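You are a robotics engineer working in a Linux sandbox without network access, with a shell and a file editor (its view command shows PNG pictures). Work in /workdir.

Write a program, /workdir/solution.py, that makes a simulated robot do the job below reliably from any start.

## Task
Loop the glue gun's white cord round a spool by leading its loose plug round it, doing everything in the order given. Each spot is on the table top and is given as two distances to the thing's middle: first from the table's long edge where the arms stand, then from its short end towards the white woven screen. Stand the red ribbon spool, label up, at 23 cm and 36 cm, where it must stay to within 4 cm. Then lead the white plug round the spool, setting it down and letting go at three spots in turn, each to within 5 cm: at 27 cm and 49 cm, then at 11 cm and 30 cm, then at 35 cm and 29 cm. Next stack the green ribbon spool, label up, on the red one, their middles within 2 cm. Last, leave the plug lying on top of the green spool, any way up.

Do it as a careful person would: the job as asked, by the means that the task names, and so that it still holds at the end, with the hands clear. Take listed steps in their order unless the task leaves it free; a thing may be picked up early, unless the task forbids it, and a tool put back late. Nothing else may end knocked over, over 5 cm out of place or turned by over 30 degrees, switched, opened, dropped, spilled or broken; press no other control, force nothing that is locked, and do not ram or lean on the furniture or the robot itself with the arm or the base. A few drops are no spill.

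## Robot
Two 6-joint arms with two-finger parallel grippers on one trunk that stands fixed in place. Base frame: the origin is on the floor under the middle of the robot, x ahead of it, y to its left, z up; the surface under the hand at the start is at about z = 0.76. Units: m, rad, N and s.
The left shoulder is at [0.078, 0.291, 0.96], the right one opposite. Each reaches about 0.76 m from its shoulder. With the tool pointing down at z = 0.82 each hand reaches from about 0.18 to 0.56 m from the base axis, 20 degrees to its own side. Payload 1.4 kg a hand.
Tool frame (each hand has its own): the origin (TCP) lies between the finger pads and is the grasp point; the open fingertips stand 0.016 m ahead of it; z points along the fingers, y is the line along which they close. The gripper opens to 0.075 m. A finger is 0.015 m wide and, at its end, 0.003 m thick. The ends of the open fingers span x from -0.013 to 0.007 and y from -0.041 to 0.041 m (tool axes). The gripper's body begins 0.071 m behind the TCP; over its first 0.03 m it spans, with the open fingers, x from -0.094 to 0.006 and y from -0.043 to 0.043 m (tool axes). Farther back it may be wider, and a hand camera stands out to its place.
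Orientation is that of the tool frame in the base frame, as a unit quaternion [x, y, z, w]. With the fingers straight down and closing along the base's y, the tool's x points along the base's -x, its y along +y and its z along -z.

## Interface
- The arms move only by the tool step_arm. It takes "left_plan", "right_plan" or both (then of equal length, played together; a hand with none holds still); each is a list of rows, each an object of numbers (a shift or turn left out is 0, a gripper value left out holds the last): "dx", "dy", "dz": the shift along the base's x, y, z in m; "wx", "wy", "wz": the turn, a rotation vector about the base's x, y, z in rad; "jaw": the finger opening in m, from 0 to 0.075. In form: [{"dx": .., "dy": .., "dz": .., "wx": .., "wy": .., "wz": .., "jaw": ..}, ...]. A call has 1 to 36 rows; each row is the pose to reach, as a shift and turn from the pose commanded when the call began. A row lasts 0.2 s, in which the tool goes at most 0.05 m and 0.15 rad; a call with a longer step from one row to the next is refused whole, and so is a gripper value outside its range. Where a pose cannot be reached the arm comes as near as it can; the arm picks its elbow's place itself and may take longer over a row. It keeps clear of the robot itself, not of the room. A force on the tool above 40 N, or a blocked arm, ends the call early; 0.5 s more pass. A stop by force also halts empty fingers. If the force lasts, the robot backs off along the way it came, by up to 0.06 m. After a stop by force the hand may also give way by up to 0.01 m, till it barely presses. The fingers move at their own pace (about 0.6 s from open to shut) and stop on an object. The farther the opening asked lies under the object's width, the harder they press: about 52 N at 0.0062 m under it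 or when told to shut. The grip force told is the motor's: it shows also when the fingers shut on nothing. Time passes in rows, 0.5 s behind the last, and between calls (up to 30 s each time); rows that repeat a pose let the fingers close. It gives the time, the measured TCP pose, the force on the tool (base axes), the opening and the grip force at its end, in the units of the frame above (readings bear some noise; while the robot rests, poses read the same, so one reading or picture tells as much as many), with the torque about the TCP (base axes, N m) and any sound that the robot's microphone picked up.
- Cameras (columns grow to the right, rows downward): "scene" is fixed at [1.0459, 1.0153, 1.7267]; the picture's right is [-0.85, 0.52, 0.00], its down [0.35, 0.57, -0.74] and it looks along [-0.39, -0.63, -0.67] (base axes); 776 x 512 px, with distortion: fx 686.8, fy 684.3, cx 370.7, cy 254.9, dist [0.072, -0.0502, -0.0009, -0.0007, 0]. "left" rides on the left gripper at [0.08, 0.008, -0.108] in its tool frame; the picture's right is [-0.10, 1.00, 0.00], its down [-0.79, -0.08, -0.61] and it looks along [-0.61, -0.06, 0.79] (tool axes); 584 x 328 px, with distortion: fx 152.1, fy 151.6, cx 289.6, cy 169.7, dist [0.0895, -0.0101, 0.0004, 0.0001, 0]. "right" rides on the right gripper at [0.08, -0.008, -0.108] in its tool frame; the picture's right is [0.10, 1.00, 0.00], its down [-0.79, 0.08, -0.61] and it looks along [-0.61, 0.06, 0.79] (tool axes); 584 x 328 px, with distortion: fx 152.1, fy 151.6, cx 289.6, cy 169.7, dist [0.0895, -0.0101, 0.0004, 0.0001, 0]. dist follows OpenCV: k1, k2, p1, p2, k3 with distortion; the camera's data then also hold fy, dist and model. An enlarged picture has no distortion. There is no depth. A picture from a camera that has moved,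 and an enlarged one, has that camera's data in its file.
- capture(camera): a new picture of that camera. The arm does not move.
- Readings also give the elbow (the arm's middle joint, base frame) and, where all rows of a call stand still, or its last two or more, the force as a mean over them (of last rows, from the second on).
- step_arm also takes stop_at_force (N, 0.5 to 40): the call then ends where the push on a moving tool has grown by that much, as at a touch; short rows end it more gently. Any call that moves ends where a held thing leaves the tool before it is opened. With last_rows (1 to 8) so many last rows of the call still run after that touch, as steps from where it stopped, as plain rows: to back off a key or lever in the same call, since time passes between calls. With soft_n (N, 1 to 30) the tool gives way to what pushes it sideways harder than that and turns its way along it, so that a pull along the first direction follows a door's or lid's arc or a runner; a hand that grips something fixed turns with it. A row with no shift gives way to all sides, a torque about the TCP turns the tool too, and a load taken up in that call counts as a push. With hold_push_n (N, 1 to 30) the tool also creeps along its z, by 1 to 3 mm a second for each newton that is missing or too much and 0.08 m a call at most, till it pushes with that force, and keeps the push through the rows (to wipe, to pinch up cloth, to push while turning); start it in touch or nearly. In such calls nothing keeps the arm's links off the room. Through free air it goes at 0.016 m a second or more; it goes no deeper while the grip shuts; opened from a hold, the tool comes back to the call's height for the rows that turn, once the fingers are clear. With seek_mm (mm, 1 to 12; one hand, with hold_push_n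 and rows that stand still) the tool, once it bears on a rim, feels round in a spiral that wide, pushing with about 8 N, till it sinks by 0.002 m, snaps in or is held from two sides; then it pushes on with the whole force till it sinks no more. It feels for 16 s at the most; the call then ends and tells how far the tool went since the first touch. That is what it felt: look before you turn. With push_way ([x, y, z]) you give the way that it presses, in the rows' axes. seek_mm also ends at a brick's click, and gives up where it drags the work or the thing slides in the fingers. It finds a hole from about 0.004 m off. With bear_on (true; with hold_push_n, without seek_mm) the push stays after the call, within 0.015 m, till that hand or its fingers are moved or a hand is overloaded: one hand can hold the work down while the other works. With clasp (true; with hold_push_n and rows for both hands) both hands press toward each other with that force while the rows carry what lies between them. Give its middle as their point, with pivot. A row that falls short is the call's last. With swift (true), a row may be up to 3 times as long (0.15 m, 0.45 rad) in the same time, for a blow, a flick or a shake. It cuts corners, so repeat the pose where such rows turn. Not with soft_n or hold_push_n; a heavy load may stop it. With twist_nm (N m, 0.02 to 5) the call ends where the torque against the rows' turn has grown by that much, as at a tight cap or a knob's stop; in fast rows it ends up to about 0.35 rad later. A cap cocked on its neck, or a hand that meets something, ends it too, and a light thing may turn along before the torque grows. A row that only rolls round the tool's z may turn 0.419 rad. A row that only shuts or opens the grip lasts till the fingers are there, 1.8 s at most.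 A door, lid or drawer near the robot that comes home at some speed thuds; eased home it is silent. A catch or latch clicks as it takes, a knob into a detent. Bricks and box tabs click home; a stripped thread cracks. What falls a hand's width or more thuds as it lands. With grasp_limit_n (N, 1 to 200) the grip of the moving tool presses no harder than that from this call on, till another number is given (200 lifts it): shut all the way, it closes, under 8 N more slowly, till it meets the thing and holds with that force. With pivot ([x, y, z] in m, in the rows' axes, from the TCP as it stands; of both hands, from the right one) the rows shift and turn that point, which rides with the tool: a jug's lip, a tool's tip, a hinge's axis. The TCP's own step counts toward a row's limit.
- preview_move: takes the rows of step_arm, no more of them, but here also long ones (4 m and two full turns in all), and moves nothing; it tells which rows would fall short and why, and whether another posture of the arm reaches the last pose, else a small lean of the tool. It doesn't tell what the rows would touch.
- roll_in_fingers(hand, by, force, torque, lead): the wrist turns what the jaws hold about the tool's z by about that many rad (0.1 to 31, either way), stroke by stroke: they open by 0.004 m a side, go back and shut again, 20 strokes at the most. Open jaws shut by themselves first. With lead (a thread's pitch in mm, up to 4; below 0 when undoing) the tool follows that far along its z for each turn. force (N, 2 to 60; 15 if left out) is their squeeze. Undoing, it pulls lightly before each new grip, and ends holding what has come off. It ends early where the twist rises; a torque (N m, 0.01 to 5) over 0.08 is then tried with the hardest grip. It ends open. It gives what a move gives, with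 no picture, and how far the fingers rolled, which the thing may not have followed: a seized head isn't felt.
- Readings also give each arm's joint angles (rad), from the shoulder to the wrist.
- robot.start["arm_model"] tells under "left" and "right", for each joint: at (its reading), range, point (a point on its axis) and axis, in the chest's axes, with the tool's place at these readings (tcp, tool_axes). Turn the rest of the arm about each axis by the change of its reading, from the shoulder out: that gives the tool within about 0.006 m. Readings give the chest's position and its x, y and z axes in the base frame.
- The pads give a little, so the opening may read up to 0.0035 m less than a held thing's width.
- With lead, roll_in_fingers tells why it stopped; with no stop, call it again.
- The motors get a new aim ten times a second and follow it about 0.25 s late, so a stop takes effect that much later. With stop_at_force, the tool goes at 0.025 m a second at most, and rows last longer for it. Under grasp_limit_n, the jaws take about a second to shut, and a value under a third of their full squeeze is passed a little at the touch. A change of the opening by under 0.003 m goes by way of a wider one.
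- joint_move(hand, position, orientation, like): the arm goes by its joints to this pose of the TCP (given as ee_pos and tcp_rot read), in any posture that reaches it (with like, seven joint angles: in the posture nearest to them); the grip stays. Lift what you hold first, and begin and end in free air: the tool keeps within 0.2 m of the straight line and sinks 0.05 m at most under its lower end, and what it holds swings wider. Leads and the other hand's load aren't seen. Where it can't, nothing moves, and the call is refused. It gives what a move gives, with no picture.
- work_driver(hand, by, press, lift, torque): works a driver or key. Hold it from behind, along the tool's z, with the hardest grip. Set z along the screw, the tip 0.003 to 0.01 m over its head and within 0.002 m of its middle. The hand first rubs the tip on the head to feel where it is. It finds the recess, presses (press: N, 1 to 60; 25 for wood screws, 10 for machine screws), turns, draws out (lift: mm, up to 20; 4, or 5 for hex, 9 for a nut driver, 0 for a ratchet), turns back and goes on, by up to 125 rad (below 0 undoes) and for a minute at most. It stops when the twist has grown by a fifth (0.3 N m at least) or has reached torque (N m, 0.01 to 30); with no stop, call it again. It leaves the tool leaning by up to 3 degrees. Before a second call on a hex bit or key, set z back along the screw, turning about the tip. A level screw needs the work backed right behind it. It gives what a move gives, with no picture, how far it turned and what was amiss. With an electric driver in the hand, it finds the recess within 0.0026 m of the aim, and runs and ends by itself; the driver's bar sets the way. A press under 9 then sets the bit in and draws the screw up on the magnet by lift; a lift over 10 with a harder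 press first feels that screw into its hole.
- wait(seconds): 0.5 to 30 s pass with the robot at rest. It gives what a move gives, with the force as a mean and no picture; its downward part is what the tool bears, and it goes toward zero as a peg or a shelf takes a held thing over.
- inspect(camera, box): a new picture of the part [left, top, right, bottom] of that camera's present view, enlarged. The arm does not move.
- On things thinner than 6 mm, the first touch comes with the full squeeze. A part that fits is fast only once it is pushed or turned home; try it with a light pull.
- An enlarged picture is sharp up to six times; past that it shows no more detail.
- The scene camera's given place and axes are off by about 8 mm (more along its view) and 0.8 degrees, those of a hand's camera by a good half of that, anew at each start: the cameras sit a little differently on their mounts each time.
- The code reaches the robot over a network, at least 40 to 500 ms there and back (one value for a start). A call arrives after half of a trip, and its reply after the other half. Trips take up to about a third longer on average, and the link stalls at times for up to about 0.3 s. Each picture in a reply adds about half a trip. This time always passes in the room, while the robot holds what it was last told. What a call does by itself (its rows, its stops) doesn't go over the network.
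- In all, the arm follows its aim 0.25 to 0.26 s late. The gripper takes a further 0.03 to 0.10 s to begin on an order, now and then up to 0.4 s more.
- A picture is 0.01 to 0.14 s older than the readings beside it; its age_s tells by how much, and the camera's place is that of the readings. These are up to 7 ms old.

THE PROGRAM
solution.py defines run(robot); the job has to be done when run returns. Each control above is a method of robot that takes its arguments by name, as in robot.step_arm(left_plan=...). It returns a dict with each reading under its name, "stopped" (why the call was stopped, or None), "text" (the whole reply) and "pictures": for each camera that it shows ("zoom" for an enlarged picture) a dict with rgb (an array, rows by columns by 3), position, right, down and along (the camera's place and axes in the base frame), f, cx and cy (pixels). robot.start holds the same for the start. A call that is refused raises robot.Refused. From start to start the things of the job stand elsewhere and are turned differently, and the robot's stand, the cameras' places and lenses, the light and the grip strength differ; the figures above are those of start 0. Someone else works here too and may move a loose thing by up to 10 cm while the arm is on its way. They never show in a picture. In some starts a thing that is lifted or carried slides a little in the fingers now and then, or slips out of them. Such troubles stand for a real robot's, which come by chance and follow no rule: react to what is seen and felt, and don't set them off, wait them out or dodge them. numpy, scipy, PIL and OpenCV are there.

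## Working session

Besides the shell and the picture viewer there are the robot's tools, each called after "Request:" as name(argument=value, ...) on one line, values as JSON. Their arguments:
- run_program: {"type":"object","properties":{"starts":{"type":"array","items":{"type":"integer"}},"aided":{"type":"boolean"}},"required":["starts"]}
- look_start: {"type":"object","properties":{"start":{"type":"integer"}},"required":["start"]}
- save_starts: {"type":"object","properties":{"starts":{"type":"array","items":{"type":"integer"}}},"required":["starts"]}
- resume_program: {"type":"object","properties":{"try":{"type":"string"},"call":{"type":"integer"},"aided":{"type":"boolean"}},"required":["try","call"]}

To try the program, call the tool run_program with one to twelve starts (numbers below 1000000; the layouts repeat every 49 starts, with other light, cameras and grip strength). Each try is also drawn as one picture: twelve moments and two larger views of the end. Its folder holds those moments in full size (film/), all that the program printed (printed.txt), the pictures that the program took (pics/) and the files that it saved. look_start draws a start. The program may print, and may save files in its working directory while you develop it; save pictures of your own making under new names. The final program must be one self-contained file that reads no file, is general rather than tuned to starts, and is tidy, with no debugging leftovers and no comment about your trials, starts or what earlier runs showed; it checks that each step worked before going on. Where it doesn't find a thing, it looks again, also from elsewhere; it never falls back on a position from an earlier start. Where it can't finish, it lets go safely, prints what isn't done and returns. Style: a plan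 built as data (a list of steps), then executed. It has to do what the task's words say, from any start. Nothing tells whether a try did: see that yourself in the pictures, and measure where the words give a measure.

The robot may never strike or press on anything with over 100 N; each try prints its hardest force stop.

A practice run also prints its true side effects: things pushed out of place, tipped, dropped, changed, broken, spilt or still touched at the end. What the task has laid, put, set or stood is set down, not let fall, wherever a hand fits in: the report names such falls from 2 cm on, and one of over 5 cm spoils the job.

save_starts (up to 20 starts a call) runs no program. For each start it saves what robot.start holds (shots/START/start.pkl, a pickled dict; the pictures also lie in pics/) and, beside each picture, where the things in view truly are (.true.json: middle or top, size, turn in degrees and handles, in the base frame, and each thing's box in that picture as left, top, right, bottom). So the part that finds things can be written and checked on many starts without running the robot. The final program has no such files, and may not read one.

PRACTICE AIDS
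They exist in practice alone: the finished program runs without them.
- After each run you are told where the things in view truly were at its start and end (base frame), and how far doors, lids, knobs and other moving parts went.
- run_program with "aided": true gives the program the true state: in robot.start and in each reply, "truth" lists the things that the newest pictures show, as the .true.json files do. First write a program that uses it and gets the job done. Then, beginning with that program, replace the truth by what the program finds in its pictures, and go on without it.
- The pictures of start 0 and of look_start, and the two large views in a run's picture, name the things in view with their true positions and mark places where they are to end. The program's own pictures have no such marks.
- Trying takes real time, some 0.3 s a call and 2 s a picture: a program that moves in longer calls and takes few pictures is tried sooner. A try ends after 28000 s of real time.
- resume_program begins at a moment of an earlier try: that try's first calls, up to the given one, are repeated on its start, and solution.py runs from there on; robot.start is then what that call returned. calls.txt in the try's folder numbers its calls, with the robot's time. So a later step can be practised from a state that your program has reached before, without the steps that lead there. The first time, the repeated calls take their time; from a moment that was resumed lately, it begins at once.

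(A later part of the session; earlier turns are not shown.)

View /workdir/dev/a.png

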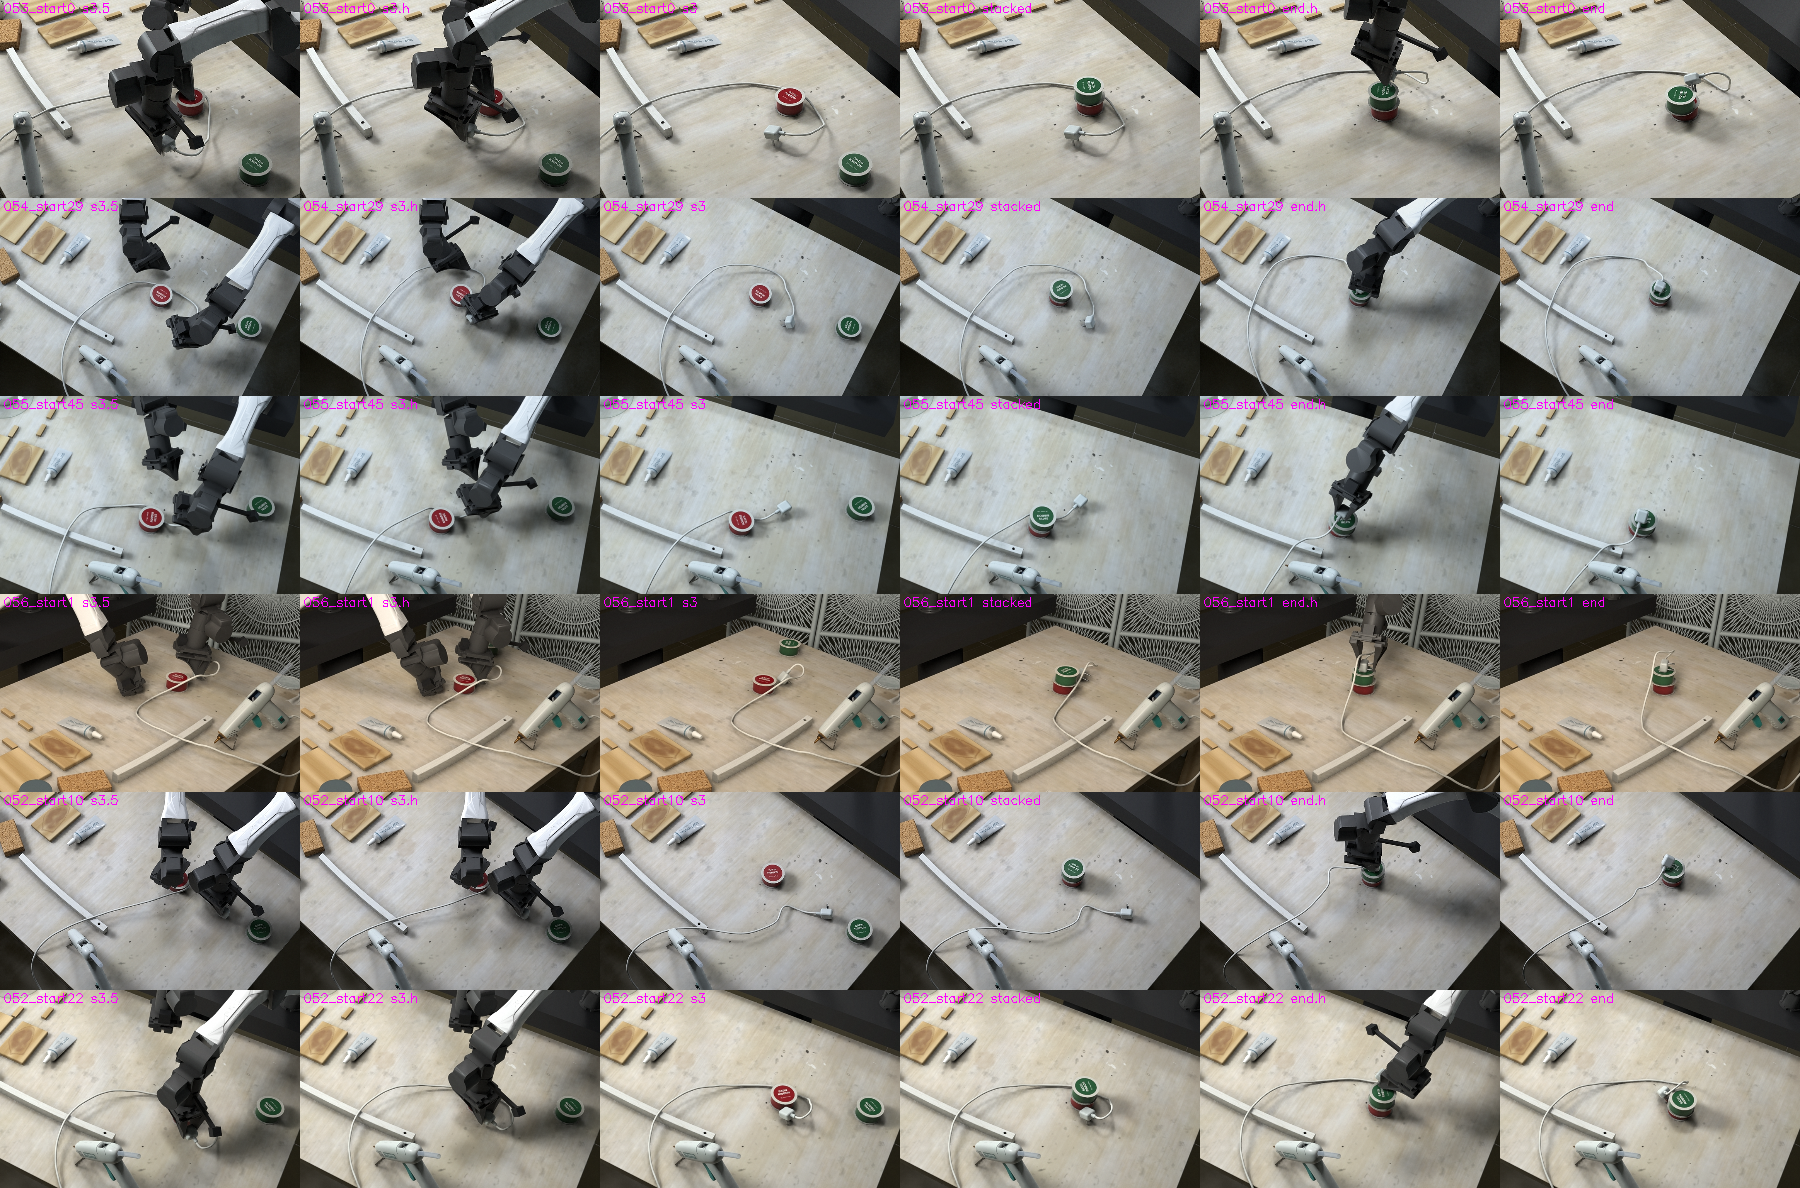

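```bash
cd /workdir && cmp solution.py runs/057_start820013/solution.py && echo "identical to the last run" && python3 -c "import solution; print(len(solution.PLAN), 'steps')" && (grep -nE "open\(|pickle|truth|imwrite|np\.load|TODO" solution.py || echo "no file access or debugging leftovers"); rm -rf __pycache__
```

```text
identical to the last run
12 steps
994:        """Let both hands measure one spool, and take it that the truth lies between their measures."""
```

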